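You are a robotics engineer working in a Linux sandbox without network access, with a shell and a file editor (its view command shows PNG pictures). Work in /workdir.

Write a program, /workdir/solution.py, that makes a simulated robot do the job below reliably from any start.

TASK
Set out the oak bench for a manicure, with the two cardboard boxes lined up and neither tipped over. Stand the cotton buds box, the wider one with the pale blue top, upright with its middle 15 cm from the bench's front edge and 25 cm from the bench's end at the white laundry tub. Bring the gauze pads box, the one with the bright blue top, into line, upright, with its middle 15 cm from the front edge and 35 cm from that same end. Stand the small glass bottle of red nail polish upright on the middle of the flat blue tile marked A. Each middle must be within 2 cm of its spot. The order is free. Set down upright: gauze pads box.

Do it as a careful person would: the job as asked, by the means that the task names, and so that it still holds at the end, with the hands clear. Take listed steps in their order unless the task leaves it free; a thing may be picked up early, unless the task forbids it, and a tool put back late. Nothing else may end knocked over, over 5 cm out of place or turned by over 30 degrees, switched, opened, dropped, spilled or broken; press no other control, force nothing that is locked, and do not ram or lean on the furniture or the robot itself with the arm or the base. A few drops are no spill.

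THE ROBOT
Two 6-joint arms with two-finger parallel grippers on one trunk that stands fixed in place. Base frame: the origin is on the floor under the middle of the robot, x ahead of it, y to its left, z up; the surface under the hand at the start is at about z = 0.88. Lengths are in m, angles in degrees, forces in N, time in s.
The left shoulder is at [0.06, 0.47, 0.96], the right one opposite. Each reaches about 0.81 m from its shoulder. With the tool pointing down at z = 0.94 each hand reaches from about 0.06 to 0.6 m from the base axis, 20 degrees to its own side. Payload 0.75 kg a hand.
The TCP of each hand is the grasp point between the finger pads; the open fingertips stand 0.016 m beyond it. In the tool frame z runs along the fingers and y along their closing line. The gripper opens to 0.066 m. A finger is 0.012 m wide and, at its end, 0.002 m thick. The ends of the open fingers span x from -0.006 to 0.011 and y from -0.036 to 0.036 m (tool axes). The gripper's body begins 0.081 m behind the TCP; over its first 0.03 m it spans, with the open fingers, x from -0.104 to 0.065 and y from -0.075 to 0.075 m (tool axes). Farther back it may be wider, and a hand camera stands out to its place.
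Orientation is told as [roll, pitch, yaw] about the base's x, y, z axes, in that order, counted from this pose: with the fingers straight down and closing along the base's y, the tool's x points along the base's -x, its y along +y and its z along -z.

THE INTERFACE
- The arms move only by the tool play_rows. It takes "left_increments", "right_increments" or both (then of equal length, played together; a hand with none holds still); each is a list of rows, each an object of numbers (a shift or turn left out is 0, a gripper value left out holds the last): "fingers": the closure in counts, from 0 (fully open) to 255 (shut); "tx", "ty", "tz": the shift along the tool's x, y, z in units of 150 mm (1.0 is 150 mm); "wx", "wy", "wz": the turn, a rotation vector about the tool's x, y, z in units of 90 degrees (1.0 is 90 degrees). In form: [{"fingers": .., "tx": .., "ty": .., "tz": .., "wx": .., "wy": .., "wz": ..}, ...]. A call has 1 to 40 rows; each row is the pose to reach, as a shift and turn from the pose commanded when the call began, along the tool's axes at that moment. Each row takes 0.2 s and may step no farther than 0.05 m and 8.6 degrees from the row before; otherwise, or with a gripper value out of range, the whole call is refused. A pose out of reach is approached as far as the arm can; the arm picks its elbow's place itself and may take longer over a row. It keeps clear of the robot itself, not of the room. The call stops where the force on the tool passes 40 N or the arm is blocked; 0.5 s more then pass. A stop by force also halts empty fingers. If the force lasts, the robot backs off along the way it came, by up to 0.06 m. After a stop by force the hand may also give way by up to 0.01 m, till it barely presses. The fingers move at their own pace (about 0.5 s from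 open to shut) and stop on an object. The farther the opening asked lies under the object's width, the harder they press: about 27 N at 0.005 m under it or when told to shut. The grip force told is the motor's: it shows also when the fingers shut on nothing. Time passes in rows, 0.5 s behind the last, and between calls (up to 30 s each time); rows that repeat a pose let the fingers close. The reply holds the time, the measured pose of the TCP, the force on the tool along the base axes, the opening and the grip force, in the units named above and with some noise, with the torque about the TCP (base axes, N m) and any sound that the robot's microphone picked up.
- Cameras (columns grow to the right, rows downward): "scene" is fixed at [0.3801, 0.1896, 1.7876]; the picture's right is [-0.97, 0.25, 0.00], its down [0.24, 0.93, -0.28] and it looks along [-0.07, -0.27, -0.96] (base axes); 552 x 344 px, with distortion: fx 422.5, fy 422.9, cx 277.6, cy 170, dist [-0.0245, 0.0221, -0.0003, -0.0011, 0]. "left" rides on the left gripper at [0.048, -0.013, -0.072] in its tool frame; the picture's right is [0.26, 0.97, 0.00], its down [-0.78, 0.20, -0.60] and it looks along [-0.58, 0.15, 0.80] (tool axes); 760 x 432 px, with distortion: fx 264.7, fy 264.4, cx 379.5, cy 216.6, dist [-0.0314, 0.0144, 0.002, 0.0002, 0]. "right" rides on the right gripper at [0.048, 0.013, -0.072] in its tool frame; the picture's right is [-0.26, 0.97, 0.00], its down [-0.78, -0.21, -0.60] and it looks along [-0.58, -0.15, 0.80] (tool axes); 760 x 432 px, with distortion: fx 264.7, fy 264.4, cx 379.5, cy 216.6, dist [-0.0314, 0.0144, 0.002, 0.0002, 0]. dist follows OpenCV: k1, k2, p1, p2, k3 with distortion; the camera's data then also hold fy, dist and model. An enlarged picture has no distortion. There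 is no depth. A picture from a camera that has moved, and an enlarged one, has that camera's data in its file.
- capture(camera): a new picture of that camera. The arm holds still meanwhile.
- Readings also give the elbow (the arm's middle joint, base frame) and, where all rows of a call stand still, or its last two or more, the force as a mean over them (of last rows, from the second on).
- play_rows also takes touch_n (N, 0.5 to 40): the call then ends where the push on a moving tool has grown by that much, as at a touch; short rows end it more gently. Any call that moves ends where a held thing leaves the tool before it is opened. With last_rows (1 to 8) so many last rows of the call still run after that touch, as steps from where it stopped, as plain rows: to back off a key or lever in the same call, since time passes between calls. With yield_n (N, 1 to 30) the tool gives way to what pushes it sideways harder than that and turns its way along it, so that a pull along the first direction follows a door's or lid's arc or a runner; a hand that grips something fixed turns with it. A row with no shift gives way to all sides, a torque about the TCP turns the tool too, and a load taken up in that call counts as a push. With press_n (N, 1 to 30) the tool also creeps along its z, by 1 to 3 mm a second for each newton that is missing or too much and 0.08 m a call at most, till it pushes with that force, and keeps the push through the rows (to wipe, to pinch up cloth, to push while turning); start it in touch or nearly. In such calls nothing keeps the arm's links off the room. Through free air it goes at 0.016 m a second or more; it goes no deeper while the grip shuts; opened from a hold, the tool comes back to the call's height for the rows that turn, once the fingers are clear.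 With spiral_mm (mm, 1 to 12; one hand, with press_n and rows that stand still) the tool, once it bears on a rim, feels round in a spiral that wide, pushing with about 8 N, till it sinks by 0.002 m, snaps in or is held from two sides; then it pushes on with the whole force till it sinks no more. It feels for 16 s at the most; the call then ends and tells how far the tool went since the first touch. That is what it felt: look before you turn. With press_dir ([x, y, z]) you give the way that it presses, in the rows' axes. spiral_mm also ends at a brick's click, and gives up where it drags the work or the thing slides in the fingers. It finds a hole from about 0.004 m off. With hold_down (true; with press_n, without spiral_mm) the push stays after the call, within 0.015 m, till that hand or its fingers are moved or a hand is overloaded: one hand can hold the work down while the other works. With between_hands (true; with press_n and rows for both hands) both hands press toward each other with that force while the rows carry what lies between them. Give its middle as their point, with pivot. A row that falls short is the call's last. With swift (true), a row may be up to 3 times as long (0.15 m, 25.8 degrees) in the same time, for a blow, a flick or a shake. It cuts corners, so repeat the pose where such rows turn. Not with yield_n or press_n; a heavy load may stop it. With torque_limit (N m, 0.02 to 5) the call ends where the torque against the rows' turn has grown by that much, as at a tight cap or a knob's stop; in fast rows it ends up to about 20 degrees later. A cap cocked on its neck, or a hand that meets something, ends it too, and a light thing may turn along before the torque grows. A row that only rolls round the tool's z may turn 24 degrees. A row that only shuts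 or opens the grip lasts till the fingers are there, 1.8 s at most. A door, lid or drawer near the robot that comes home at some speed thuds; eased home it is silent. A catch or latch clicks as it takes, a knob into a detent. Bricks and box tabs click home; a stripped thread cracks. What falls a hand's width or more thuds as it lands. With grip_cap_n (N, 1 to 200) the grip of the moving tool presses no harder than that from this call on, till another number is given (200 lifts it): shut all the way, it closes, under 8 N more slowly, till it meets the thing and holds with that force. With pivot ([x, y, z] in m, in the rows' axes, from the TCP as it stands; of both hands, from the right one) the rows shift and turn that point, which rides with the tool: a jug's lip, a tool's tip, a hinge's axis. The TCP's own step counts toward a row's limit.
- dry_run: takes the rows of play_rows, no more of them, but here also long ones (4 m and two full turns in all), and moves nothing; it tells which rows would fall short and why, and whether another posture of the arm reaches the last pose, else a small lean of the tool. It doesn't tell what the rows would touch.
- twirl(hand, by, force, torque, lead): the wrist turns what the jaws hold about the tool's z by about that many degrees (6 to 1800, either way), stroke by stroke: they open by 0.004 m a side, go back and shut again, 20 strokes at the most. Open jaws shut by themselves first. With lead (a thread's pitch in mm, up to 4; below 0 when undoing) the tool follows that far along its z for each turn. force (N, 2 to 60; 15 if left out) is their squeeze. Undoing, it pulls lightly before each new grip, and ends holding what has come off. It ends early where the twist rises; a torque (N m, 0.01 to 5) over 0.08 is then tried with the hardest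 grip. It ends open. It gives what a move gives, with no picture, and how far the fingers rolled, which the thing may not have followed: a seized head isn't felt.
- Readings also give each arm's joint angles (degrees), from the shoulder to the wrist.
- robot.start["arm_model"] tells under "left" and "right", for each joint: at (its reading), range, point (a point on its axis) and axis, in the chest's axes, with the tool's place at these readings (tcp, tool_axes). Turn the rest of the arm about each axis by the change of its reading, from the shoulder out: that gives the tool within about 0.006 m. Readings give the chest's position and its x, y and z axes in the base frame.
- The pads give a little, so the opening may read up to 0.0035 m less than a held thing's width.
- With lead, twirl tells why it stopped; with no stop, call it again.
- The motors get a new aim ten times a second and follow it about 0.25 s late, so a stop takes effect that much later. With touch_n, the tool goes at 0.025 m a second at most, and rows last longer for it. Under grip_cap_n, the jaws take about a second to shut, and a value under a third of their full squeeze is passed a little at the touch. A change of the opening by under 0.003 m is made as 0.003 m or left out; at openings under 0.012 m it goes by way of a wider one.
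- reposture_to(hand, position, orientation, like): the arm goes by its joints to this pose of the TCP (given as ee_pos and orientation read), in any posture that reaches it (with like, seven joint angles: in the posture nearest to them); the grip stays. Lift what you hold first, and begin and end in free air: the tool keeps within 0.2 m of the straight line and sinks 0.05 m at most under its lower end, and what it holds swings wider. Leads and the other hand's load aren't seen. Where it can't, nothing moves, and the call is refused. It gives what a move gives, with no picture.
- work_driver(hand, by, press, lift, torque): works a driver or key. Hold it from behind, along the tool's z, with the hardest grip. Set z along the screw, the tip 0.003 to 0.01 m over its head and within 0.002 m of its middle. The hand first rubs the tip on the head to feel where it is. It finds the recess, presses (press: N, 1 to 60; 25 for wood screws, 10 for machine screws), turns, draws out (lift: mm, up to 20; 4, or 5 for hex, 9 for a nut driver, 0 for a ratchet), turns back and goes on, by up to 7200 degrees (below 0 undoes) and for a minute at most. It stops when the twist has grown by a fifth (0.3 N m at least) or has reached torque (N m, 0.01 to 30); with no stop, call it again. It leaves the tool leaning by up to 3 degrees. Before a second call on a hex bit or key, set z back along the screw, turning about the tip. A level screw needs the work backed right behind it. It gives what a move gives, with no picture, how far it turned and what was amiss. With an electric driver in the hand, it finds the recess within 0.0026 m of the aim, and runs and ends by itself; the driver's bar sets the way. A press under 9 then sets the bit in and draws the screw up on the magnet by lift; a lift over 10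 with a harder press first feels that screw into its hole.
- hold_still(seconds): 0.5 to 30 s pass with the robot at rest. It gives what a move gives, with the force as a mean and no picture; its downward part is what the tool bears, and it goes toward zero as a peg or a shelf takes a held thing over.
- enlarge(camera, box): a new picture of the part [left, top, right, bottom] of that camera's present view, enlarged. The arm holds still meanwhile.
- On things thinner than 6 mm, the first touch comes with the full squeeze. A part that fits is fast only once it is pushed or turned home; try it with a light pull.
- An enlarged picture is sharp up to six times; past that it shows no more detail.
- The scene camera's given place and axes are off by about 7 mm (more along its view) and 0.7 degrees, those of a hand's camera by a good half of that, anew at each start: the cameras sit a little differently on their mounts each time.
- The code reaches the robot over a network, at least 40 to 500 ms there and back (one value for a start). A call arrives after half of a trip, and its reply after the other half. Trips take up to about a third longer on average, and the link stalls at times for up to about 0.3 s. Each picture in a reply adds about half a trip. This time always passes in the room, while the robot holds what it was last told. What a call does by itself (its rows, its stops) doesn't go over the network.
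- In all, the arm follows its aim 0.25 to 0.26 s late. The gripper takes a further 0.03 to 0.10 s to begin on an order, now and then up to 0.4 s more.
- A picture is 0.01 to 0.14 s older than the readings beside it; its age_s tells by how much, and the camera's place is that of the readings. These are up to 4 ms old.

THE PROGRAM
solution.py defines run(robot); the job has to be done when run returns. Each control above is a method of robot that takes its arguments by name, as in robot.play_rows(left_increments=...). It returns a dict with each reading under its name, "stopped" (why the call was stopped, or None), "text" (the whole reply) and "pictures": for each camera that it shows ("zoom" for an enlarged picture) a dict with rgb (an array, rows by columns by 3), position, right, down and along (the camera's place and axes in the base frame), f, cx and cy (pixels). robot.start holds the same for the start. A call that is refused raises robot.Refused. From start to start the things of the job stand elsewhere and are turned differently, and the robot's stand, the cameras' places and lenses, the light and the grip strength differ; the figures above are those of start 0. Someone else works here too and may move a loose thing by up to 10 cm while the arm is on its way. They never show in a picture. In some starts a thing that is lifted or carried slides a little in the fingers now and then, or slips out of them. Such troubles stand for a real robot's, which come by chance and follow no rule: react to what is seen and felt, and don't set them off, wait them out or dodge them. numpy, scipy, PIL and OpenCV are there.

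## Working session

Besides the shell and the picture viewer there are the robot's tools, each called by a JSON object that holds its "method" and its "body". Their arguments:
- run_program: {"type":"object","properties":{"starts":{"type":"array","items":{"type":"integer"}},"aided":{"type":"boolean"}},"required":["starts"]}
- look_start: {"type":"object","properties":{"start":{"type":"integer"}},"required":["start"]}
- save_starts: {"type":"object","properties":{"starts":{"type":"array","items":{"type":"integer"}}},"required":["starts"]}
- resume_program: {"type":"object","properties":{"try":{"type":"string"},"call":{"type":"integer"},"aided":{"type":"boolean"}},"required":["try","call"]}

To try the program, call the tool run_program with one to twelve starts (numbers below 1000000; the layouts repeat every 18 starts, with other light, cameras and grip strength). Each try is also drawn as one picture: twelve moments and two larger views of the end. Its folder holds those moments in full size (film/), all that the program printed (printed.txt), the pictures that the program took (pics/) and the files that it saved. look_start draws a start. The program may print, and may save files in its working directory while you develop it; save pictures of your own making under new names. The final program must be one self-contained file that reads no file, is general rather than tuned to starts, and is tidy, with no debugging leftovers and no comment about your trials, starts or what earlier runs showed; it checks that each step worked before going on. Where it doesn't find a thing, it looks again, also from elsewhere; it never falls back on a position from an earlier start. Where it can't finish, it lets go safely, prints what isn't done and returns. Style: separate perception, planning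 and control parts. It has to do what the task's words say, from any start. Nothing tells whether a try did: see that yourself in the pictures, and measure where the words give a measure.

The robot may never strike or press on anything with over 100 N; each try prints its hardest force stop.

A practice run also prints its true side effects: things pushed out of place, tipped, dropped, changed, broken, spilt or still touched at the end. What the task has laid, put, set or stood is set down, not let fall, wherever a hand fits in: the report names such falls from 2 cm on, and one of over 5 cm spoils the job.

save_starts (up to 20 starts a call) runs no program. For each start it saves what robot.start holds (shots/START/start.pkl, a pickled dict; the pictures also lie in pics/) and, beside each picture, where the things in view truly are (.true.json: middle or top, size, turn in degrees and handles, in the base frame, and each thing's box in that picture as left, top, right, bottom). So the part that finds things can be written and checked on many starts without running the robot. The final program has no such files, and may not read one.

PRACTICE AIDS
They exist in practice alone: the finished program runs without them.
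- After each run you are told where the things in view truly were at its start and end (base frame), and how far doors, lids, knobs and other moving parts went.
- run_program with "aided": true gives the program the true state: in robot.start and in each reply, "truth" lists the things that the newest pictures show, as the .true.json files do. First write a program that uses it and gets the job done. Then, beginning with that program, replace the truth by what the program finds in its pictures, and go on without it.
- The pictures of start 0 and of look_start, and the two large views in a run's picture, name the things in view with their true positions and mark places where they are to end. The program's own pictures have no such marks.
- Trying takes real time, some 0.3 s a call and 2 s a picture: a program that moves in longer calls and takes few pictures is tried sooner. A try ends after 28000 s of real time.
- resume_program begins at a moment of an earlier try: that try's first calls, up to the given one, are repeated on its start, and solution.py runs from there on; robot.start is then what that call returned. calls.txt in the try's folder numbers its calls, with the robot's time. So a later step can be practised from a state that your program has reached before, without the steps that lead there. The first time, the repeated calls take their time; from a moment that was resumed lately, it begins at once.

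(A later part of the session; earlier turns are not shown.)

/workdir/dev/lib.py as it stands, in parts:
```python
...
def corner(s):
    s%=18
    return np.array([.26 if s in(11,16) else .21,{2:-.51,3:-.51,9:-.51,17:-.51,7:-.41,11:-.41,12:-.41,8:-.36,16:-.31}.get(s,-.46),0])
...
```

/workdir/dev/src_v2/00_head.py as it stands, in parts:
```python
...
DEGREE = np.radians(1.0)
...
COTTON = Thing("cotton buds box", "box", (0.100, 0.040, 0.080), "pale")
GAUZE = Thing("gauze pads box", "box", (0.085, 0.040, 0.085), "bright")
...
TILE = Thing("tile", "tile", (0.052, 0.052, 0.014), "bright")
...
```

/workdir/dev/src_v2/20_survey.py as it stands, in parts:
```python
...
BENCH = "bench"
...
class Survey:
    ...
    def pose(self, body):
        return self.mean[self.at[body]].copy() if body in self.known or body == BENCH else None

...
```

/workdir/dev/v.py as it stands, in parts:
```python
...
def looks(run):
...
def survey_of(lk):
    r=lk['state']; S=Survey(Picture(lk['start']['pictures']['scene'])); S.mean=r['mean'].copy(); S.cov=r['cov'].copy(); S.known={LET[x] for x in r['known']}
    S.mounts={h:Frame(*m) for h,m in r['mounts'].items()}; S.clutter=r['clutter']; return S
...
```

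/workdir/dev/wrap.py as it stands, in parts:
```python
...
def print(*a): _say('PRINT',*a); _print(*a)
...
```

{"method": "run_program", "body": {"starts": [52,66,67,68,69,70,71,72,73,74,75,76]}}

```text
start 52: the program ran to its end; ended at 214 s after 145 calls; force stops 0; side effects: none; picture: runs/012_start52/film.png
truly, at the start (base frame, m): cotton buds box middle [0.454, 0.177, 0.92], turned -90.0 degrees; oak bench top [0.6, 0.6, 0.88], turned -90.0 degrees; gauze pads box middle [0.433, 0.316, 0.922], turned -90.0 degrees; nail polish bottle middle [0.548, 0.0, 0.915], turned -90.0 degrees; bath letter tile middle [0.639, 0.123, 0.887], turned 158.0 degrees; baby bib middle [0.622, 0.273, 0.881], its own corners [[0.53, 0.178, 0.881], [0.697, 0.167, 0.881], [0.71, 0.363, 0.881], [0.543, 0.374, 0.881]], 100% lying open; washing sponge middle [0.615, 0.43, 0.897]; lid middle [0.548, 0.0, 0.937], turned -90.0 degrees; tablet tin lid middle [0.625, 0.53, 0.919], turned to -0.0 degrees (shut 0.0, open 125.0); tablet tin middle [0.625, 0.53, 0.897], turned -94.0 degrees; ultraviolet sanitiser door middle [0.749, 0.358, 0.97], turned to 0.0 degrees (shut 0.0, open 110.0); teething ring middle [0.615, 0.645, 0.887], turned -90.0 degrees; label printer power button middle [0.782, 0.123, 0.936], slid to -0.0 (shut 0.0, open 0.002)
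truly, at the end (base frame, m): cotton buds box middle [0.411, -0.064, 0.92], turned -91.0 degrees; oak bench top [0.6, 0.6, 0.88], turned -90.0 degrees; gauze pads box middle [0.411, 0.035, 0.922], turned -91.0 degrees; nail polish bottle middle [0.638, 0.123, 0.929], turned -80.0 degrees; bath letter tile middle [0.639, 0.123, 0.887], turned 158.0 degrees; tablet tin lid middle [0.625, 0.53, 0.919], turned to -0.0 degrees (shut 0.0, open 125.0); washing sponge middle [0.615, 0.43, 0.897]; tablet tin middle [0.625, 0.53, 0.897], turned -94.0 degrees; teething ring middle [0.615, 0.645, 0.887], turned -90.0 degrees; bottle teat middle [0.57, 0.73, 0.898], turned -90.0 degrees
truly, parts that move: tablet tin lid turns from 0 (shut) to 125 (open) degrees: -0 at the start, -0 to -0 on the way, -0 at the end; ultraviolet sanitiser door turns from 0 (shut) to 110 (open) degrees: 0 at the start, 0 to 0 on the way, 0 at the end; label printer power button slides from 0 (shut) to 2 (open) mm: -0 at the start, -0 to -0 on the way, -0 at the end; label printer print button slides from 0 (shut) to 2 (open) mm: -0 at the start, -0 to -0 on the way, -0 at the end; kettle switch turns from 0 (shut) to 14 (open) degrees: 0 at the start, 0 to 0 on the way, 0 at the end; label tape cover turns from 0 (shut) to 105 (open) degrees: -0 at the start, -0 to -0 on the way, -0 at the end; kettle lid turns from 0 (shut) to 82 (open) degrees: -0 at the start, -0 to -0 on the way, -0 at the end
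Setback: the cotton buds box no longer shows where the fingers took it.
Setback: the gauze pads box no longer shows where the fingers took it.

start 66: the program ran to its end; ended at 125 s after 82 calls; force stops 0; side effects: none; picture: runs/012_start66/film.png
truly, at the start (base frame, m): cotton buds box middle [0.403, 0.081, 0.92], turned -90.0 degrees; oak bench top [0.55, 0.5, 0.88], turned -90.0 degrees; gauze pads box middle [0.389, 0.2, 0.922], turned -90.0 degrees; nail polish bottle middle [0.51, -0.122, 0.915], turned -90.0 degrees; bath letter tile middle [0.493, 0.012, 0.887], turned 137.0 degrees; lid middle [0.51, -0.122, 0.937], turned -90.0 degrees; baby bib middle [0.572, 0.173, 0.881], its own corners [[0.48, 0.078, 0.881], [0.647, 0.067, 0.881], [0.66, 0.263, 0.881], [0.493, 0.274, 0.881]], 100% lying open; washing sponge middle [0.565, 0.33, 0.897]
truly, at the end (base frame, m): cotton buds box middle [0.357, -0.162, 0.92], turned -89.0 degrees; gauze pads box middle [0.363, -0.059, 0.922], turned -91.0 degrees; nail polish bottle middle [0.495, 0.017, 0.929], turned -80.0 degrees; bath letter tile middle [0.493, 0.012, 0.887], turned 137.0 degrees
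truly, parts that move: tablet tin lid turns from 0 (shut) to 125 (open) degrees: -0 at the start, -0 to -0 on the way, -0 at the end; kettle switch turns from 0 (shut) to 14 (open) degrees: 0 at the start, 0 to 0 on the way, 0 at the end; label printer print button slides from 0 (shut) to 2 (open) mm: -0 at the start, -0 to -0 on the way, -0 at the end; label printer power button slides from 0 (shut) to 2 (open) mm: -0 at the start, -0 to -0 on the way, -0 at the end; kettle lid turns from 0 (shut) to 82 (open) degrees: -0 at the start, -0 to -0 on the way, -0 at the end; label tape cover turns from 0 (shut) to 105 (open) degrees: -0 at the start, -0 to -0 on the way, -0 at the end; ultraviolet sanitiser door turns from 0 (shut) to 110 (open) degrees: 0 at the start, 0 to 0 on the way, 0 at the end; ultraviolet sanitiser start button slides from 0 (shut) to 2 (open) mm: -0 at the start, -0 to -0 on the way, -0 at the end

start 67: the program ran to its end; ended at 134 s after 88 calls; force stops 0; side effects: none; picture: runs/012_start67/film.png
truly, at the start (base frame, m): cotton buds box middle [0.417, 0.029, 0.92], turned -90.0 degrees; gauze pads box middle [0.357, 0.171, 0.922], turned -90.0 degrees; nail polish bottle middle [0.51, -0.169, 0.915], turned -90.0 degrees; bath letter tile middle [0.558, -0.037, 0.887], turned 26.0 degrees; lid middle [0.565, 0.75, 1.008], turned -50.0 degrees; lid middle [0.577, 0.67, 1.008], turned -30.0 degrees; lid middle [0.51, -0.169, 0.937], turned -90.0 degrees; bottle teat middle [0.52, 0.58, 0.898], turned -90.0 degrees; baby bottle middle [0.565, 0.75, 0.938], turned -50.0 degrees; baby bottle middle [0.577, 0.67, 0.938], turned -30.0 degrees; baby bottle middle [0.577, 0.84, 0.938], turned -70.0 degrees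; baby dummy middle [0.595, 0.59, 0.898], turned -60.0 degrees; baby muslin middle [0.361, 0.949, 0.881], its own corners [[0.195, 1.096, 0.88], [0.214, 0.794, 0.883], [0.517, 0.807, 0.881], [0.499, 1.109, 0.882]], 100% lying open; baby bottle middle [0.565, 0.92, 0.938], turned -90.0 degrees; tablet tin lid middle [0.575, 0.38, 0.919], turned to -0.0 degrees (shut 0.0, open 125.0); tablet tin middle [0.575, 0.38, 0.897], turned -94.0 degrees
truly, at the end (base frame, m): cotton buds box middle [0.36, -0.215, 0.92], turned -90.0 degrees; gauze pads box middle [0.36, -0.11, 0.922], turned -90.0 degrees; nail polish bottle middle [0.558, -0.035, 0.929], turned -67.0 degrees; bath letter tile middle [0.558, -0.037, 0.887], turned 26.0 degrees
truly, parts that move: tablet tin lid turns from 0 (shut) to 125 (open) degrees: -0 at the start, -0 to -0 on the way, -0 at the end; kettle switch turns from 0 (shut) to 14 (open) degrees: 0 at the start, 0 to 0 on the way, 0 at the end; label printer print button slides from 0 (shut) to 2 (open) mm: -0 at the start, -0 to -0 on the way, -0 at the end; label printer power button slides from 0 (shut) to 2 (open) mm: -0 at the start, -0 to -0 on the way, -0 at the end; kettle lid turns from 0 (shut) to 82 (open) degrees: -0 at the start, -0 to -0 on the way, -0 at the end; label tape cover turns from 0 (shut) to 105 (open) degrees: -0 at the start, -0 to -0 on the way, -0 at the end; ultraviolet sanitiser door turns from 0 (shut) to 110 (open) degrees: 0 at the start, 0 to 0 on the way, 0 at the end; formula maker start button slides from 0 (shut) to 2 (open) mm: -0 at the start, -0 to -0 on the way, -0 at the end

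start 68: the program ran to its end; ended at 135 s after 83 calls; force stops 0; side effects: none; picture: runs/012_start68/film.png
truly, at the start (base frame, m): cotton buds box middle [0.408, 0.029, 0.92], turned -90.0 degrees; gauze pads box middle [0.351, 0.098, 0.922], turned -90.0 degrees; nail polish bottle middle [0.526, -0.15, 0.915], turned -90.0 degrees; bath letter tile middle [0.557, -0.053, 0.887], turned -149.0 degrees; lid middle [0.526, -0.15, 0.937], turned -90.0 degrees; baby bib middle [0.572, 0.123, 0.881], its own corners [[0.48, 0.028, 0.881], [0.647, 0.017, 0.881], [0.661, 0.213, 0.881], [0.493, 0.224, 0.881]], 100% lying open; washing sponge middle [0.565, 0.28, 0.897]; ultraviolet sanitiser start button middle [0.704, 0.148, 1.073], slid to -0.0 (shut 0.0, open 0.002); tablet tin lid middle [0.575, 0.38, 0.919], turned to -0.0 degrees (shut 0.0, open 125.0)
truly, at the end (base frame, m): cotton buds box middle [0.364, -0.212, 0.92], turned -90.0 degrees; gauze pads box middle [0.362, -0.107, 0.922], turned -90.0 degrees; nail polish bottle middle [0.559, -0.053, 0.929], turned -80.0 degrees; bath letter tile middle [0.557, -0.053, 0.887], turned -148.0 degrees; tablet tin lid middle [0.575, 0.38, 0.919], turned to -0.0 degrees (shut 0.0, open 125.0); tablet tin middle [0.575, 0.38, 0.897], turned -94.0 degrees; washing sponge middle [0.565, 0.28, 0.897]
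truly, parts that move: ultraviolet sanitiser start button slides from 0 (shut) to 2 (open) mm: -0 at the start, -0 to -0 on the way, -0 at the end; tablet tin lid turns from 0 (shut) to 125 (open) degrees: -0 at the start, -0 to -0 on the way, -0 at the end; ultraviolet sanitiser door turns from 0 (shut) to 110 (open) degrees: 0 at the start, 0 to 0 on the way, 0 at the end; kettle switch turns from 0 (shut) to 14 (open) degrees: 0 at the start, 0 to 0 on the way, 0 at the end; label printer print button slides from 0 (shut) to 2 (open) mm: -0 at the start, -0 to -0 on the way, -0 at the end; label printer power button slides from 0 (shut) to 2 (open) mm: -0 at the start, -0 to -0 on the way, -0 at the end; kettle lid turns from 0 (shut) to 82 (open) degrees: -0 at the start, -0 to -0 on the way, -0 at the end; label tape cover turns from 0 (shut) to 105 (open) degrees: -0 at the start, -0 to -0 on the way, -0 at the end

start 69: the program ran to its end; ended at 161 s after 87 calls; force stops 0; side effects: none; picture: runs/012_start69/film.png
truly, at the start (base frame, m): cotton buds box middle [0.421, 0.046, 0.92], turned -90.0 degrees; gauze pads box middle [0.374, 0.182, 0.922], turned -90.0 degrees; nail polish bottle middle [0.51, -0.131, 0.915], turned -90.0 degrees; bath letter tile middle [0.528, -0.055, 0.887], turned 101.0 degrees; lid middle [0.51, -0.131, 0.937], turned -90.0 degrees; baby bib middle [0.572, 0.123, 0.881], its own corners [[0.48, 0.028, 0.881], [0.647, 0.017, 0.881], [0.66, 0.213, 0.881], [0.493, 0.224, 0.881]], 100% lying open; washing sponge middle [0.565, 0.28, 0.897]; tablet tin lid middle [0.575, 0.38, 0.919], turned to -0.0 degrees (shut 0.0, open 125.0); tablet tin middle [0.575, 0.38, 0.897], turned -94.0 degrees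; ultraviolet sanitiser door middle [0.699, 0.208, 0.97], turned to 0.0 degrees (shut 0.0, open 110.0); label printer power button middle [0.732, -0.027, 0.936], slid to -0.0 (shut 0.0, open 0.002)
truly, at the end (base frame, m): cotton buds box middle [0.363, -0.218, 0.92], turned -91.0 degrees; gauze pads box middle [0.363, -0.114, 0.922], turned -91.0 degrees; nail polish bottle middle [0.524, -0.055, 0.929], turned -85.0 degrees; bath letter tile middle [0.528, -0.055, 0.887], turned 101.0 degrees; bottle teat middle [0.52, 0.58, 0.898], turned -90.0 degrees; teething ring middle [0.565, 0.495, 0.887], turned -90.0 degrees; tablet tin lid middle [0.575, 0.38, 0.919], turned to -0.0 degrees (shut 0.0, open 125.0); tablet tin middle [0.575, 0.38, 0.897], turned -94.0 degrees; washing sponge middle [0.565, 0.28, 0.897]
truly, parts that move: tablet tin lid turns from 0 (shut) to 125 (open) degrees: -0 at the start, -0 to -0 on the way, -0 at the end; ultraviolet sanitiser door turns from 0 (shut) to 110 (open) degrees: 0 at the start, 0 to 0 on the way, 0 at the end; label printer power button slides from 0 (shut) to 2 (open) mm: -0 at the start, -0 to -0 on the way, -0 at the end; label printer print button slides from 0 (shut) to 2 (open) mm: -0 at the start, -0 to -0 on the way, -0 at the end; kettle switch turns from 0 (shut) to 14 (open) degrees: 0 at the start, 0 to 0 on the way, 0 at the end; label tape cover turns from 0 (shut) to 105 (open) degrees: -0 at the start, -0 to -0 on the way, -0 at the end; kettle lid turns from 0 (shut) to 82 (open) degrees: -0 at the start, -0 to -0 on the way, -0 at the end; formula maker start button slides from 0 (shut) to 2 (open) mm: -0 at the start, -0 to -0 on the way, -0 at the end

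start 70: the program ran to its end; ended at 153 s after 86 calls; force stops 0; side effects: none; picture: runs/012_start70/film.png
truly, at the start (base frame, m): cotton buds box middle [0.454, 0.177, 0.92], turned -90.0 degrees; gauze pads box middle [0.433, 0.316, 0.922], turned -90.0 degrees; nail polish bottle middle [0.548, 0.0, 0.915], turned -90.0 degrees; bath letter tile middle [0.639, 0.123, 0.887], turned 157.0 degrees; lid middle [0.548, 0.0, 0.937], turned -90.0 degrees; baby bib middle [0.622, 0.273, 0.881], its own corners [[0.53, 0.178, 0.881], [0.697, 0.167, 0.881], [0.711, 0.363, 0.881], [0.543, 0.374, 0.881]], 100% lying open
truly, at the end (base frame, m): cotton buds box middle [0.414, -0.066, 0.92], turned -90.0 degrees; gauze pads box middle [0.416, 0.038, 0.922], turned -91.0 degrees; nail polish bottle middle [0.64, 0.125, 0.929], turned -75.0 degrees; bath letter tile middle [0.639, 0.123, 0.887], turned 157.0 degrees
truly, parts that move: tablet tin lid turns from 0 (shut) to 125 (open) degrees: -0 at the start, -0 to -0 on the way, -0 at the end; label printer print button slides from 0 (shut) to 2 (open) mm: -0 at the start, -0 to -0 on the way, -0 at the end; label printer power button slides from 0 (shut) to 2 (open) mm: -0 at the start, -0 to -0 on the way, -0 at the end; kettle switch turns from 0 (shut) to 14 (open) degrees: 0 at the start, 0 to 0 on the way, 0 at the end; label tape cover turns from 0 (shut) to 105 (open) degrees: -0 at the start, -0 to -0 on the way, -0 at the end; ultraviolet sanitiser start button slides from 0 (shut) to 2 (open) mm: -0 at the start, -0 to -0 on the way, -0 at the end; kettle lid turns from 0 (shut) to 82 (open) degrees: -0 at the start, -0 to -0 on the way, -0 at the end; ultraviolet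 sanitiser door turns from 0 (shut) to 110 (open) degrees: 0 at the start, 0 to 0 on the way, 0 at the end

start 71: the program ran to its end; ended at 196 s after 114 calls; force stops 0; side effects: none; picture: runs/012_start71/film.png
truly, at the start (base frame, m): cotton buds box middle [0.409, 0.011, 0.92], turned -90.0 degrees; gauze pads box middle [0.39, 0.138, 0.922], turned -90.0 degrees; nail polish bottle middle [0.51, -0.2, 0.915], turned -90.0 degrees; bath letter tile middle [0.486, -0.117, 0.887], turned -23.0 degrees; lid middle [0.565, 0.7, 1.008], turned -50.0 degrees; lid middle [0.577, 0.62, 1.008], turned -30.0 degrees; baby bottle middle [0.565, 0.7, 0.938], turned -50.0 degrees; lid middle [0.51, -0.2, 0.937], turned -90.0 degrees; baby bottle middle [0.577, 0.62, 0.938], turned -30.0 degrees; baby bottle middle [0.577, 0.79, 0.938], turned -70.0 degrees; baby dummy middle [0.595, 0.54, 0.898], turned -60.0 degrees; baby muslin middle [0.361, 0.899, 0.881], its own corners [[0.195, 1.046, 0.88], [0.214, 0.744, 0.883], [0.517, 0.757, 0.881], [0.499, 1.059, 0.882]], 100% lying open; baby bottle middle [0.565, 0.87, 0.938], turned -90.0 degrees; tablet tin lid middle [0.575, 0.33, 0.919], turned to -0.0 degrees (shut 0.0, open 125.0); kettle switch middle [0.683, -0.378, 0.918], turned to 0.0 degrees (shut 0.0, open 14.0); tablet tin middle [0.575, 0.33, 0.897], turned -94.0 degrees
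truly, at the end (base frame, m): cotton buds box middle [0.358, -0.256, 0.92], turned -89.0 degrees; gauze pads box middle [0.363, -0.154, 0.922], turned -90.0 degrees; nail polish bottle middle [0.487, -0.116, 0.929], turned -82.0 degrees; bath letter tile middle [0.487, -0.118, 0.887], turned -23.0 degrees; tablet tin lid middle [0.575, 0.33, 0.919], turned to -0.0 degrees (shut 0.0, open 125.0); tablet tin middle [0.575, 0.33, 0.897], turned -94.0 degrees; lid middle [0.487, -0.116, 0.951], turned -82.0 degrees; washing sponge middle [0.565, 0.23, 0.897]
truly, parts that move: tablet tin lid turns from 0 (shut) to 125 (open) degrees: -0 at the start, -0 to -0 on the way, -0 at the end; kettle switch turns from 0 (shut) to 14 (open) degrees: 0 at the start, 0 to 0 on the way, 0 at the end; label printer print button slides from 0 (shut) to 2 (open) mm: -0 at the start, -0 to -0 on the way, -0 at the end; label printer power button slides from 0 (shut) to 2 (open) mm: -0 at the start, -0 to -0 on the way, -0 at the end; kettle lid turns from 0 (shut) to 82 (open) degrees: -0 at the start, -0 to -0 on the way, -0 at the end; label tape cover turns from 0 (shut) to 105 (open) degrees: -0 at the start, -0 to -0 on the way, -0 at the end; ultraviolet sanitiser start button slides from 0 (shut) to 2 (open) mm: -0 at the start, -0 to -0 on the way, -0 at the end; ultraviolet sanitiser door turns from 0 (shut) to 110 (open) degrees: 0 at the start, 0 to 0 on the way, 0 at the end

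start 72: the program ran to its end; ended at 130 s after 83 calls; force stops 0; side effects: none; picture: runs/012_start72/film.png
truly, at the start (base frame, m): cotton buds box middle [0.393, 0.038, 0.92], turned -90.0 degrees; oak bench top [0.55, 0.45, 0.88], turned -90.0 degrees; gauze pads box middle [0.358, 0.174, 0.922], turned -90.0 degrees; nail polish bottle middle [0.491, -0.15, 0.915], turned -90.0 degrees; bath letter tile middle [0.581, -0.069, 0.887], turned 3.0 degrees; lid middle [0.491, -0.15, 0.937], turned -90.0 degrees; baby bib middle [0.572, 0.123, 0.881], its own corners [[0.48, 0.028, 0.881], [0.647, 0.017, 0.881], [0.661, 0.213, 0.881], [0.493, 0.224, 0.881]], 100% lying open; washing sponge middle [0.565, 0.28, 0.897]
truly, at the end (base frame, m): cotton buds box middle [0.358, -0.22, 0.92], turned -89.0 degrees; oak bench top [0.55, 0.45, 0.88], turned -90.0 degrees; gauze pads box middle [0.356, -0.119, 0.922], turned -89.0 degrees; nail polish bottle middle [0.58, -0.069, 0.929], turned -104.0 degrees; bath letter tile middle [0.582, -0.069, 0.887], turned 3.0 degrees; bottle teat middle [0.52, 0.58, 0.898], turned -90.0 degrees; lid middle [0.577, 0.67, 1.008], turned -30.0 degrees; teething ring middle [0.565, 0.495, 0.887], turned -90.0 degrees; tablet tin lid middle [0.575, 0.38, 0.919], turned to -0.0 degrees (shut 0.0, open 125.0); baby bottle middle [0.577, 0.67, 0.938], turned -30.0 degrees; tablet tin middle [0.575, 0.38, 0.897], turned -94.0 degrees; lid middle [0.565, 0.75, 1.008], turned -50.0 degrees; baby dummy middle [0.595, 0.59, 0.898], turned -60.0 degrees; baby bottle middle [0.565, 0.75, 0.938], turned -50.0 degrees; washing sponge middle [0.565, 0.28, 0.897]
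truly, parts that move: tablet tin lid turns from 0 (shut) to 125 (open) degrees: -0 at the start, -0 to -0 on the way, -0 at the end; kettle switch turns from 0 (shut) to 14 (open) degrees: 0 at the start, 0 to 0 on the way, 0 at the end; label printer print button slides from 0 (shut) to 2 (open) mm: -0 at the start, -0 to -0 on the way, -0 at the end; label printer power button slides from 0 (shut) to 2 (open) mm: -0 at the start, -0 to -0 on the way, -0 at the end; kettle lid turns from 0 (shut) to 82 (open) degrees: -0 at the start, -0 to -0 on the way, -0 at the end; label tape cover turns from 0 (shut) to 105 (open) degrees: -0 at the start, -0 to -0 on the way, -0 at the end; ultraviolet sanitiser door turns from 0 (shut) to 110 (open) degrees: 0 at the start, 0 to 0 on the way, 0 at the end; formula maker start button slides from 0 (shut) to 2 (open) mm: -0 at the start, -0 to -0 on the way, -0 at the end

start 73: the program ran to its end; ended at 132 s after 83 calls; force stops 0; side effects: none; picture: runs/012_start73/film.png
truly, at the start (base frame, m): cotton buds box middle [0.423, 0.042, 0.92], turned -90.0 degrees; gauze pads box middle [0.371, 0.135, 0.922], turned -90.0 degrees; nail polish bottle middle [0.529, -0.15, 0.915], turned -90.0 degrees; bath letter tile middle [0.513, -0.063, 0.887], turned -101.0 degrees; lid middle [0.529, -0.15, 0.937], turned -90.0 degrees; baby bib middle [0.572, 0.123, 0.881], its own corners [[0.48, 0.028, 0.881], [0.647, 0.017, 0.881], [0.661, 0.213, 0.881], [0.493, 0.224, 0.881]], 100% lying open; washing sponge middle [0.565, 0.28, 0.897]; ultraviolet sanitiser door middle [0.699, 0.208, 0.97], turned to 0.0 degrees (shut 0.0, open 110.0)
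truly, at the end (base frame, m): cotton buds box middle [0.365, -0.217, 0.92], turned -91.0 degrees; gauze pads box middle [0.362, -0.107, 0.922], turned -91.0 degrees; nail polish bottle middle [0.512, -0.063, 0.929], turned -83.0 degrees; bath letter tile middle [0.513, -0.063, 0.887], turned -101.0 degrees
truly, parts that move: ultraviolet sanitiser door turns from 0 (shut) to 110 (open) degrees: 0 at the start, 0 to 0 on the way, 0 at the end; tablet tin lid turns from 0 (shut) to 125 (open) degrees: -0 at the start, -0 to -0 on the way, -0 at the end; label printer print button slides from 0 (shut) to 2 (open) mm: -0 at the start, -0 to -0 on the way, -0 at the end; kettle switch turns from 0 (shut) to 14 (open) degrees: 0 at the start, 0 to 0 on the way, 0 at the end; label printer power button slides from 0 (shut) to 2 (open) mm: -0 at the start, -0 to -0 on the way, -0 at the end; label tape cover turns from 0 (shut) to 105 (open) degrees: -0 at the start, -0 to -0 on the way, -0 at the end; kettle lid turns from 0 (shut) to 82 (open) degrees: -0 at the start, -0 to -0 on the way, -0 at the end; ultraviolet sanitiser start button slides from 0 (shut) to 2 (open) mm: -0 at the start, -0 to -0 on the way, -0 at the end

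start 74: the program ran to its end; ended at 138 s after 84 calls; force stops 0; side effects: none; picture: runs/012_start74/film.png
truly, at the start (base frame, m): cotton buds box middle [0.41, -0.022, 0.92], turned -90.0 degrees; oak bench top [0.55, 0.4, 0.88], turned -90.0 degrees; gauze pads box middle [0.352, 0.06, 0.922], turned -90.0 degrees; nail polish bottle middle [0.51, -0.222, 0.915], turned -90.0 degrees; bath letter tile middle [0.528, -0.11, 0.887], turned -36.0 degrees; lid middle [0.51, -0.222, 0.937], turned -90.0 degrees; baby bib middle [0.572, 0.073, 0.881], its own corners [[0.48, -0.022, 0.881], [0.647, -0.033, 0.881], [0.66, 0.163, 0.881], [0.493, 0.174, 0.881]], 100% lying open; kettle switch middle [0.683, -0.377, 0.918], turned to 0.0 degrees (shut 0.0, open 14.0); washing sponge middle [0.565, 0.23, 0.897]; label printer print button middle [0.732, -0.143, 0.936], slid to -0.0 (shut 0.0, open 0.002); kettle middle [0.78, -0.353, 0.994], turned -90.0 degrees; ultraviolet sanitiser start button middle [0.704, 0.098, 1.073], slid to -0.0 (shut 0.0, open 0.002); label printer power button middle [0.732, -0.077, 0.936], slid to -0.0 (shut 0.0, open 0.002); kettle base middle [0.78, -0.322, 0.891], turned -90.0 degrees; tablet tin lid middle [0.575, 0.33, 0.919], turned to -0.0 degrees (shut 0.0, open 125.0); ultraviolet sanitiser door middle [0.699, 0.158, 0.97], turned to 0.0 degrees (shut 0.0, open 110.0)
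truly, at the end (base frame, m): cotton buds box middle [0.36, -0.268, 0.92], turned -89.0 degrees; oak bench top [0.55, 0.4, 0.88], turned -90.0 degrees; gauze pads box middle [0.362, -0.158, 0.922], turned -89.0 degrees; nail polish bottle middle [0.528, -0.108, 0.929], turned -81.0 degrees; bath letter tile middle [0.528, -0.11, 0.887], turned -36.0 degrees; bottle teat middle [0.52, 0.53, 0.898], turned -90.0 degrees; lid middle [0.577, 0.62, 1.008], turned -30.0 degrees; baby bottle middle [0.577, 0.62, 0.938], turned -30.0 degrees; teething ring middle [0.565, 0.445, 0.887], turned -90.0 degrees; baby dummy middle [0.595, 0.54, 0.898], turned -60.0 degrees; tablet tin lid middle [0.575, 0.33, 0.919], turned to -0.0 degrees (shut 0.0, open 125.0); baby bottle middle [0.565, 0.7, 0.938], turned -50.0 degrees; tablet tin middle [0.575, 0.33, 0.897], turned -94.0 degrees; lid middle [0.528, -0.108, 0.951], turned -81.0 degrees; washing sponge middle [0.565, 0.23, 0.897]
truly, parts that move: kettle switch turns from 0 (shut) to 14 (open) degrees: 0 at the start, 0 to 0 on the way, 0 at the end; label printer print button slides from 0 (shut) to 2 (open) mm: -0 at the start, -0 to -0 on the way, -0 at the end; ultraviolet sanitiser start button slides from 0 (shut) to 2 (open) mm: -0 at the start, -0 to -0 on the way, -0 at the end; label printer power button slides from 0 (shut) to 2 (open) mm: -0 at the start, -0 to -0 on the way, -0 at the end; tablet tin lid turns from 0 (shut) to 125 (open) degrees: -0 at the start, -0 to -0 on the way, -0 at the end; ultraviolet sanitiser door turns from 0 (shut) to 110 (open) degrees: 0 at the start, 0 to 0 on the way, 0 at the end; label tape cover turns from 0 (shut) to 105 (open) degrees: -0 at the start, -0 to -0 on the way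, -0 at the end; kettle lid turns from 0 (shut) to 82 (open) degrees: -0 at the start, -0 to -0 on the way, -0 at the end

start 75: the program ran to its end; ended at 159 s after 90 calls; force stops 0; side effects: none; picture: runs/012_start75/film.png
truly, at the start (base frame, m): cotton buds box middle [0.394, -0.015, 0.92], turned -90.0 degrees; oak bench top [0.55, 0.4, 0.88], turned -90.0 degrees; gauze pads box middle [0.374, 0.112, 0.922], turned -90.0 degrees; nail polish bottle middle [0.497, -0.2, 0.915], turned -90.0 degrees; bath letter tile middle [0.568, -0.163, 0.887], turned 18.0 degrees; lid middle [0.497, -0.2, 0.937], turned -90.0 degrees; baby bib middle [0.572, 0.073, 0.881], its own corners [[0.48, -0.022, 0.881], [0.647, -0.033, 0.881], [0.66, 0.163, 0.881], [0.493, 0.174, 0.881]], 100% lying open; washing sponge middle [0.565, 0.23, 0.897]; ultraviolet sanitiser start button middle [0.704, 0.098, 1.073], slid to -0.0 (shut 0.0, open 0.002); tablet tin lid middle [0.575, 0.33, 0.919], turned to -0.0 degrees (shut 0.0, open 125.0); ultraviolet sanitiser door middle [0.699, 0.158, 0.97], turned to 0.0 degrees (shut 0.0, open 110.0); tablet tin middle [0.575, 0.33, 0.897], turned -94.0 degrees
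truly, at the end (base frame, m): cotton buds box middle [0.358, -0.266, 0.92], turned -90.0 degrees; oak bench top [0.55, 0.4, 0.88], turned -90.0 degrees; gauze pads box middle [0.365, -0.158, 0.922], turned -91.0 degrees; nail polish bottle middle [0.565, -0.165, 0.929], turned -91.0 degrees; bath letter tile middle [0.568, -0.163, 0.887], turned 18.0 degrees; bottle teat middle [0.52, 0.53, 0.898], turned -90.0 degrees; lid middle [0.577, 0.62, 1.008], turned -30.0 degrees; baby bottle middle [0.577, 0.62, 0.938], turned -30.0 degrees; teething ring middle [0.565, 0.445, 0.887], turned -90.0 degrees; baby dummy middle [0.595, 0.54, 0.898], turned -60.0 degrees; tablet tin lid middle [0.575, 0.33, 0.919], turned to -0.0 degrees (shut 0.0, open 125.0); baby bottle middle [0.565, 0.7, 0.938], turned -50.0 degrees; tablet tin middle [0.575, 0.33, 0.897], turned -94.0 degrees; lid middle [0.565, -0.165, 0.951], turned -91.0 degrees; washing sponge middle [0.565, 0.23, 0.897]
truly, parts that move: ultraviolet sanitiser start button slides from 0 (shut) to 2 (open) mm: -0 at the start, -0 to -0 on the way, -0 at the end; tablet tin lid turns from 0 (shut) to 125 (open) degrees: -0 at the start, -0 to -0 on the way, -0 at the end; ultraviolet sanitiser door turns from 0 (shut) to 110 (open) degrees: 0 at the start, 0 to 0 on the way, 0 at the end; kettle switch turns from 0 (shut) to 14 (open) degrees: 0 at the start, 0 to 0 on the way, 0 at the end; label printer print button slides from 0 (shut) to 2 (open) mm: -0 at the start, -0 to -0 on the way, -0 at the end; label printer power button slides from 0 (shut) to 2 (open) mm: -0 at the start, -0 to -0 on the way, -0 at the end; kettle lid turns from 0 (shut) to 82 (open) degrees: -0 at the start, -0 to -0 on the way, -0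 at the end; label tape cover turns from 0 (shut) to 105 (open) degrees: -0 at the start, -0 to -0 on the way, -0 at the end

start 76: the program ran to its end; ended at 176 s after 100 calls; force stops 0; side effects: none; picture: runs/012_start76/film.png
truly, at the start (base frame, m): cotton buds box middle [0.41, 0.045, 0.92], turned -90.0 degrees; oak bench top [0.55, 0.45, 0.88], turned -90.0 degrees; gauze pads box middle [0.39, 0.184, 0.922], turned -90.0 degrees; nail polish bottle middle [0.529, -0.15, 0.915], turned -90.0 degrees; bath letter tile middle [0.607, -0.041, 0.887], turned 160.0 degrees; lid middle [0.529, -0.15, 0.937], turned -90.0 degrees; baby bib middle [0.572, 0.123, 0.881], its own corners [[0.48, 0.028, 0.881], [0.647, 0.017, 0.881], [0.66, 0.213, 0.881], [0.493, 0.224, 0.881]], 100% lying open; washing sponge middle [0.565, 0.28, 0.897]; kettle switch middle [0.683, -0.327, 0.918], turned to 0.0 degrees (shut 0.0, open 14.0); tablet tin lid middle [0.575, 0.38, 0.919], turned to -0.0 degrees (shut 0.0, open 125.0); ultraviolet sanitiser door middle [0.699, 0.208, 0.97], turned to 0.0 degrees (shut 0.0, open 110.0); tablet tin middle [0.575, 0.38, 0.897], turned -94.0 degrees; label printer print button middle [0.732, -0.093, 0.936], slid to -0.0 (shut 0.0, open 0.002); kettle lid middle [0.781, -0.275, 1.095], turned to -0.0 degrees (shut 0.0, open 82.0); label printer power button middle [0.732, -0.027, 0.936], slid to -0.0 (shut 0.0, open 0.002); kettle middle [0.78, -0.303, 0.994], turned -90.0 degrees
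truly, at the end (base frame, m): cotton buds box middle [0.359, -0.222, 0.92], turned -88.0 degrees; gauze pads box middle [0.36, -0.116, 0.922], turned -90.0 degrees; nail polish bottle middle [0.603, -0.043, 0.929], turned -39.0 degrees; bath letter tile middle [0.607, -0.041, 0.887], turned 160.0 degrees; tablet tin lid middle [0.575, 0.38, 0.919], turned to -0.0 degrees (shut 0.0, open 125.0); tablet tin middle [0.575, 0.38, 0.897], turned -94.0 degrees; washing sponge middle [0.565, 0.28, 0.897]
truly, parts that move: kettle switch turns from 0 (shut) to 14 (open) degrees: 0 at the start, 0 to 0 on the way, 0 at the end; tablet tin lid turns from 0 (shut) to 125 (open) degrees: -0 at the start, -0 to -0 on the way, -0 at the end; ultraviolet sanitiser door turns from 0 (shut) to 110 (open) degrees: 0 at the start, 0 to 0 on the way, 0 at the end; label printer print button slides from 0 (shut) to 2 (open) mm: -0 at the start, -0 to -0 on the way, -0 at the end; kettle lid turns from 0 (shut) to 82 (open) degrees: -0 at the start, -0 to -0 on the way, -0 at the end; label printer power button slides from 0 (shut) to 2 (open) mm: -0 at the start, -0 to -0 on the way, -0 at the end; label tape cover turns from 0 (shut) to 105 (open) degrees: -0 at the start, -0 to -0 on the way, -0 at the end; ultraviolet sanitiser start button slides from 0 (shut) to 2 (open) mm: -0 at the start, -0 to -0 on the way, -0 at the end
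Setback: the gauze pads box no longer shows where the fingers took it.
```

```bash
cd /workdir; cd dev; python sum.py 012; cat > tru012.txt <<'E'
52 .411 -.064 .411 .035 .639 .123
66 .357 -.162 .363 -.059 .493 .012
67 .36 -.215 .36 -.11 .558 -.037
68 .364 -.212 .362 -.107 .557 -.053
69 .363 -.218 .363 -.114 .528 -.055
70 .414 -.066 .416 .038 .639 .123
71 .358 -.256 .363 -.154 .487 -.118
72 .358 -.22 .356 -.119 .582 -.069
73 .365 -.217 .362 -.107 .513 -.063
74 .36 -.268 .362 -.158 .528 -.11
75 .358 -.266 .365 -.158 .568 -.163
76 .359 -.222 .36 -.116 .607 -.041
E
cat > bias.py <<'E'
from v import *
for l in open(sys.argv[2]):
    w=l.split(); s=int(w[0]); v=np.array(w[1:],float); LK=looks(f'{sys.argv[1]}_start{s}'); S=survey_of(LK[-1]); c=corner(s); B=S.pose(BENCH)
    print(s,'bench',(B[:2]-c[:2])*1e3,round(B[2]/DEGREE,1),'c',(S.pose(COTTON)[:2]-v[:2])*1e3,'g',(S.pose(GAUZE)[:2]-v[2:4])*1e3,'t',(S.pose(TILE)[:2]-v[4:6])*1e3,'Eseen',sum('E' in lk['st']['seen'] for lk in LK if 'st' in lk))
E
sed -n 1,30p v.py | head -24; python bias.py 012 tru012.txt
```

```text
012_52 L16  c(0,-2) g(1,-3) bL50 cL21~ cR21 !slid19.0 cR21 gL21 !slid20.7 gL21
012_66 L12  c(0,-4) g(6,-0) bR40 cR42 gL35
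012_67 L13  c(1,-5) g(1,0) bR40 cR35 gL42
012_68 L14  c(5,-1) g(3,4) bR40 cR35 gL42
012_69 L15  c(3,-5) g(3,0) bR35 cR35 gL42
012_70 L16  c(4,-8) g(6,-3) bL50 cL35 gL21
012_71 L17  c(-1,2) g(4,5) LO LO bR20 LO LO cR28 LO LO gL49 LO LO
012_72 L0  c(-1,-5) g(-2,-4) bR40 cR35 gL42
012_73 L1  c(5,-7) g(2,4) bR30 cR35 gL42
012_74 L2  c(-0,-9) g(3,3) bR25 cR28 gR28
012_75 L3  c(-2,-1) g(6,7) bR25 cR21 gL49
012_76 L4  c(-0,-8) g(1,-2) bR50 cR35 gL42 !slid12.5 gL42
# python v.py RUN look# ... : overlays of the logged estimate on the pictures
from lib import *
LET={'c':COTTON,'g':GAUZE,'t':TILE,'b':BOTTLE,'F':(BENCH,0),'E':(BENCH,1)}
def looks(run):
    L=pickle.load(open(f'/workdir/runs/{run}/log.pkl','rb')); out=[]; st=L[0][2]; reply=st; pic=None; tr=None; n=0
    for name,k,r in L:
        if name=='state':
            data=pic if pic is not None else st['pictures'][r['source']]
            out.append(dict(state=r,data=data,reply=reply,truth=tr,start=st,call=n)); pic=None
        elif name in('capture','enlarge'): pic=list(r['pictures'].values())[0]; tr=r.get('truth'); n+=1
        elif name!='start': reply=r; n+=1
    return out
def survey_of(lk):
    r=lk['state']; S=Survey(Picture(lk['start']['pictures']['scene'])); S.mean=r['mean'].copy(); S.cov=r['cov'].copy(); S.known={LET[x] for x in r['known']}
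    S.mounts={h:Frame(*m) for h,m in r['mounts'].items()}; S.clutter=r['clutter']; return S
def view_of(lk):
    r=lk['state']; P=Picture(lk['data']); P.clear=r['clear'].astype(np.float32)
    return View(P,r['source'],read_tool(lk['reply'],r['source']) if r['source'] in HANDS else None)
def tr_of(lk):
    t=lk['truth']; t=(t['things'] if isinstance(t,dict) else t) or []
    return {b:x for x in t for b,n in NAMES.items() if x['name']==n}
if __name__=='__main__':
    LK=looks(sys.argv[1]); ims=[]
    for i in map(int,sys.argv[2:]):
52 bench [ 9.3 -7.1] 0.9 c [ 5.1 -3.1] g [ 4.2 -2.6] t [4.9 2.4] Eseen 0
66 bench [ 2.6 -1.7] 0.4 c [ 3.6 -2.7] g [ 3.3 -1.6] t [4.  0.3] Eseen 0
67 bench [-1.3 -2.6] 0.2 c [-0.9 -2. ] g [-1.2 -1.7] t [0.9 0.1] Eseen 0
68 bench [2.2 1.3] 0.6 c [0.8 3.9] g [-0.2  3.6] t [1.1 7.5] Eseen 0
69 bench [ 1.7 -7.8] 0.2 c [ 0.7 -4.5] g [ 0.6 -3.1] t [ 2.6 -2.1] Eseen 0
70 bench [9.  0.4] 0.7 c [6.4 0.3] g [4.4 1.3] t [5.4 4.6] Eseen 0
71 bench [-3.5  5.7] 0.1 c [-3.   4.2] g [-3.5  4.7] t [-2.5  5. ] Eseen 0
72 bench [-1.  -7.9] -0.2 c [ 0.9 -3.5] g [ 2.3 -3.3] t [ 2.4 -4.9] Eseen 0
73 bench [ 6.5 -6.3] 0.7 c [ 3.3 -4.1] g [ 2.4 -3.5] t [ 3.1 -1.7] Eseen 0
74 bench [-1.4 -3.6] -0.1 c [-1.2 -5. ] g [-0.4 -2.6] t [ 1.2 -3.2] Eseen 0
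75 bench [ 0.6 -9.8] 0.4 c [-0.6 -4.2] g [-0.4 -3.4] t [ 2.  -4.5] Eseen 0
76 bench [-2.2 -6.1] -0.6 c [ 1.4 -4.3] g [ 2.9 -3.7] t [ 5.9 -5.3] Eseen 0
```

```bash
cd /workdir/dev; grep -E "look|PLAN|SURVEY" ../runs/012_start71/trace.txt | cut -c1-150 | head -24; python v.py 012_start71 3 4 5 6
```

```text
  look0 scene EFcg cost8 e[-0.0, 1.8, 5.6][-0.1, 0.3, 0.0] B(0.202,-0.510,0) c(0.400,0.009,90) g(0.380,0.136,91)
  look1 left  cost0 e[0.0, 0.0, 0.0][0.0, 0.0, 0.0] B(0.202,-0.510,0) c(0.400,0.009,90) g(0.380,0.136,91)
  look2 right Eb cost4 e[0.0, -1.4, -3.1][-2.8, 0.9, 0.9] B(0.201,-0.498,0) c(0.398,0.017,90) g(0.379,0.144,91) b(0.501,-0.196,-12)
SURVEY_BENCH
  look3 scene EFbcg cost9 e[-0.0, 5.1, 7.5][0.2, 0.3, -0.0] B(0.202,-0.499,0) c(0.400,0.017,90) g(0.380,0.145,91) b(0.501,-0.191,-12)
  look4 scene Fcg cost8 e[-0.0, 4.9, 7.6][0.2, 0.4, -0.0] B(0.200,-0.499,0) c(0.397,0.018,90) g(0.378,0.145,90) b(0.500,-0.191,-12)
  look5 right EFb cost3 e[-2.0, -0.3, 0.1][-3.0, 0.2, 1.3] B(0.206,-0.500,0) c(0.402,0.017,90) g(0.382,0.144,91) b(0.505,-0.191,2)
  look6 right EFbcgt cost24 e[0.2, -2.8, 1.3][-3.0, -0.3, 1.1] B(0.206,-0.505,0) c(0.403,0.017,90) g(0.383,0.145,90) b(0.505,-0.195,1) t(0.481,-0.111,
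PLAN nail polish bottle right lean20 grip[0.0, 0.0, 58.0] [ 0.505 -0.195  0.554]->[ 0.481 -0.111  0.706] cost0.2 True
  look7 right bct cost8 e[-2.6, -0.6, -2.9][-3.0, 0.4, 1.7] B(0.207,-0.507,0) c(0.404,0.017,90) g(0.385,0.145,90) b(0.507,-0.196,-0) t(0.483,-0.112,68
  look8 right bt cost3 e[-3.1, -0.4, -2.8][-2.8, 0.3, 1.7] B(0.207,-0.507,0) c(0.405,0.017,90) g(0.385,0.145,90) b(0.508,-0.196,-0) t(0.483,-0.112,67)
  look9 right bt cost7 e[-3.2, 0.5, -3.6][-2.5, -0.3, 2.3] B(0.207,-0.507,0) c(0.405,0.016,90) g(0.385,0.144,90) b(0.507,-0.197,2) t(0.483,-0.112,68)
  look10 right t cost1 e[-2.9, -0.0, -3.2][-2.4, -0.3, 2.1] B(0.207,-0.507,0) c(0.405,0.017,90) g(0.385,0.145,90) t(0.483,-0.112,68)
  look11 scene Fcgt cost11 e[2.9, 11.3, 11.4][-0.1, 0.3, 0.1] B(0.207,-0.507,0) c(0.405,0.016,90) g(0.385,0.144,91) t(0.482,-0.117,71)
  look12 right t cost2 e[-2.2, -1.4, -3.7][-2.7, -0.3, 2.5] B(0.207,-0.507,0) c(0.405,0.016,90) g(0.385,0.145,91) t(0.482,-0.116,68)
  look13 scene Fcgt cost8 e[3.0, 11.7, 11.3][-0.1, 0.3, 0.1] B(0.207,-0.507,0) c(0.405,0.016,90) g(0.385,0.144,91) t(0.484,-0.117,67)
  look14 right ct cost3 e[-1.6, -3.1, -2.8][-2.7, 0.2, 1.9] B(0.207,-0.506,0) c(0.404,0.017,90) g(0.384,0.145,91) t(0.483,-0.115,68)
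  look15 right ct cost4 e[-2.2, -3.1, -2.9][-2.0, 0.1, 2.0] B(0.207,-0.505,0) c(0.405,0.017,90) g(0.384,0.145,91) t(0.483,-0.114,67)
  look16 right ct cost3 e[-2.0, -2.8, -2.5][-2.0, 0.1, 1.9] B(0.207,-0.505,0) c(0.405,0.017,90) g(0.384,0.145,91) t(0.483,-0.114,67)
SURVEY_BENCH
  look17 scene EFcgt cost10 e[3.0, 11.4, 11.5][-0.1, 0.3, 0.1] B(0.207,-0.505,0) c(0.404,0.017,90) g(0.385,0.145,91) b(0.483,-0.114,40) t(0.483,-0.114
  look18 scene Fcgt cost10 e[3.3, 11.2, 11.2][-0.1, 0.4, 0.1] B(0.207,-0.505,0) c(0.404,0.018,90) g(0.384,0.146,91) b(0.483,-0.114,40) t(0.483,-0.114,
  look19 right EF cost1 e[-1.0, -2.5, 0.5][-3.2, 0.2, 1.2] B(0.207,-0.504,0) c(0.404,0.018,90) g(0.384,0.146,90) t(0.483,-0.113,71)
  look20 right EFbcgt cost13 e[0.3, -3.0, 1.4][-2.8, -0.2, 1.1] B(0.206,-0.504,0) c(0.403,0.019,90) g(0.384,0.147,90) b(0.482,-0.110,-15) t(0.482,-0.1
3 {}
4 {}
5 {}
6 {}
```

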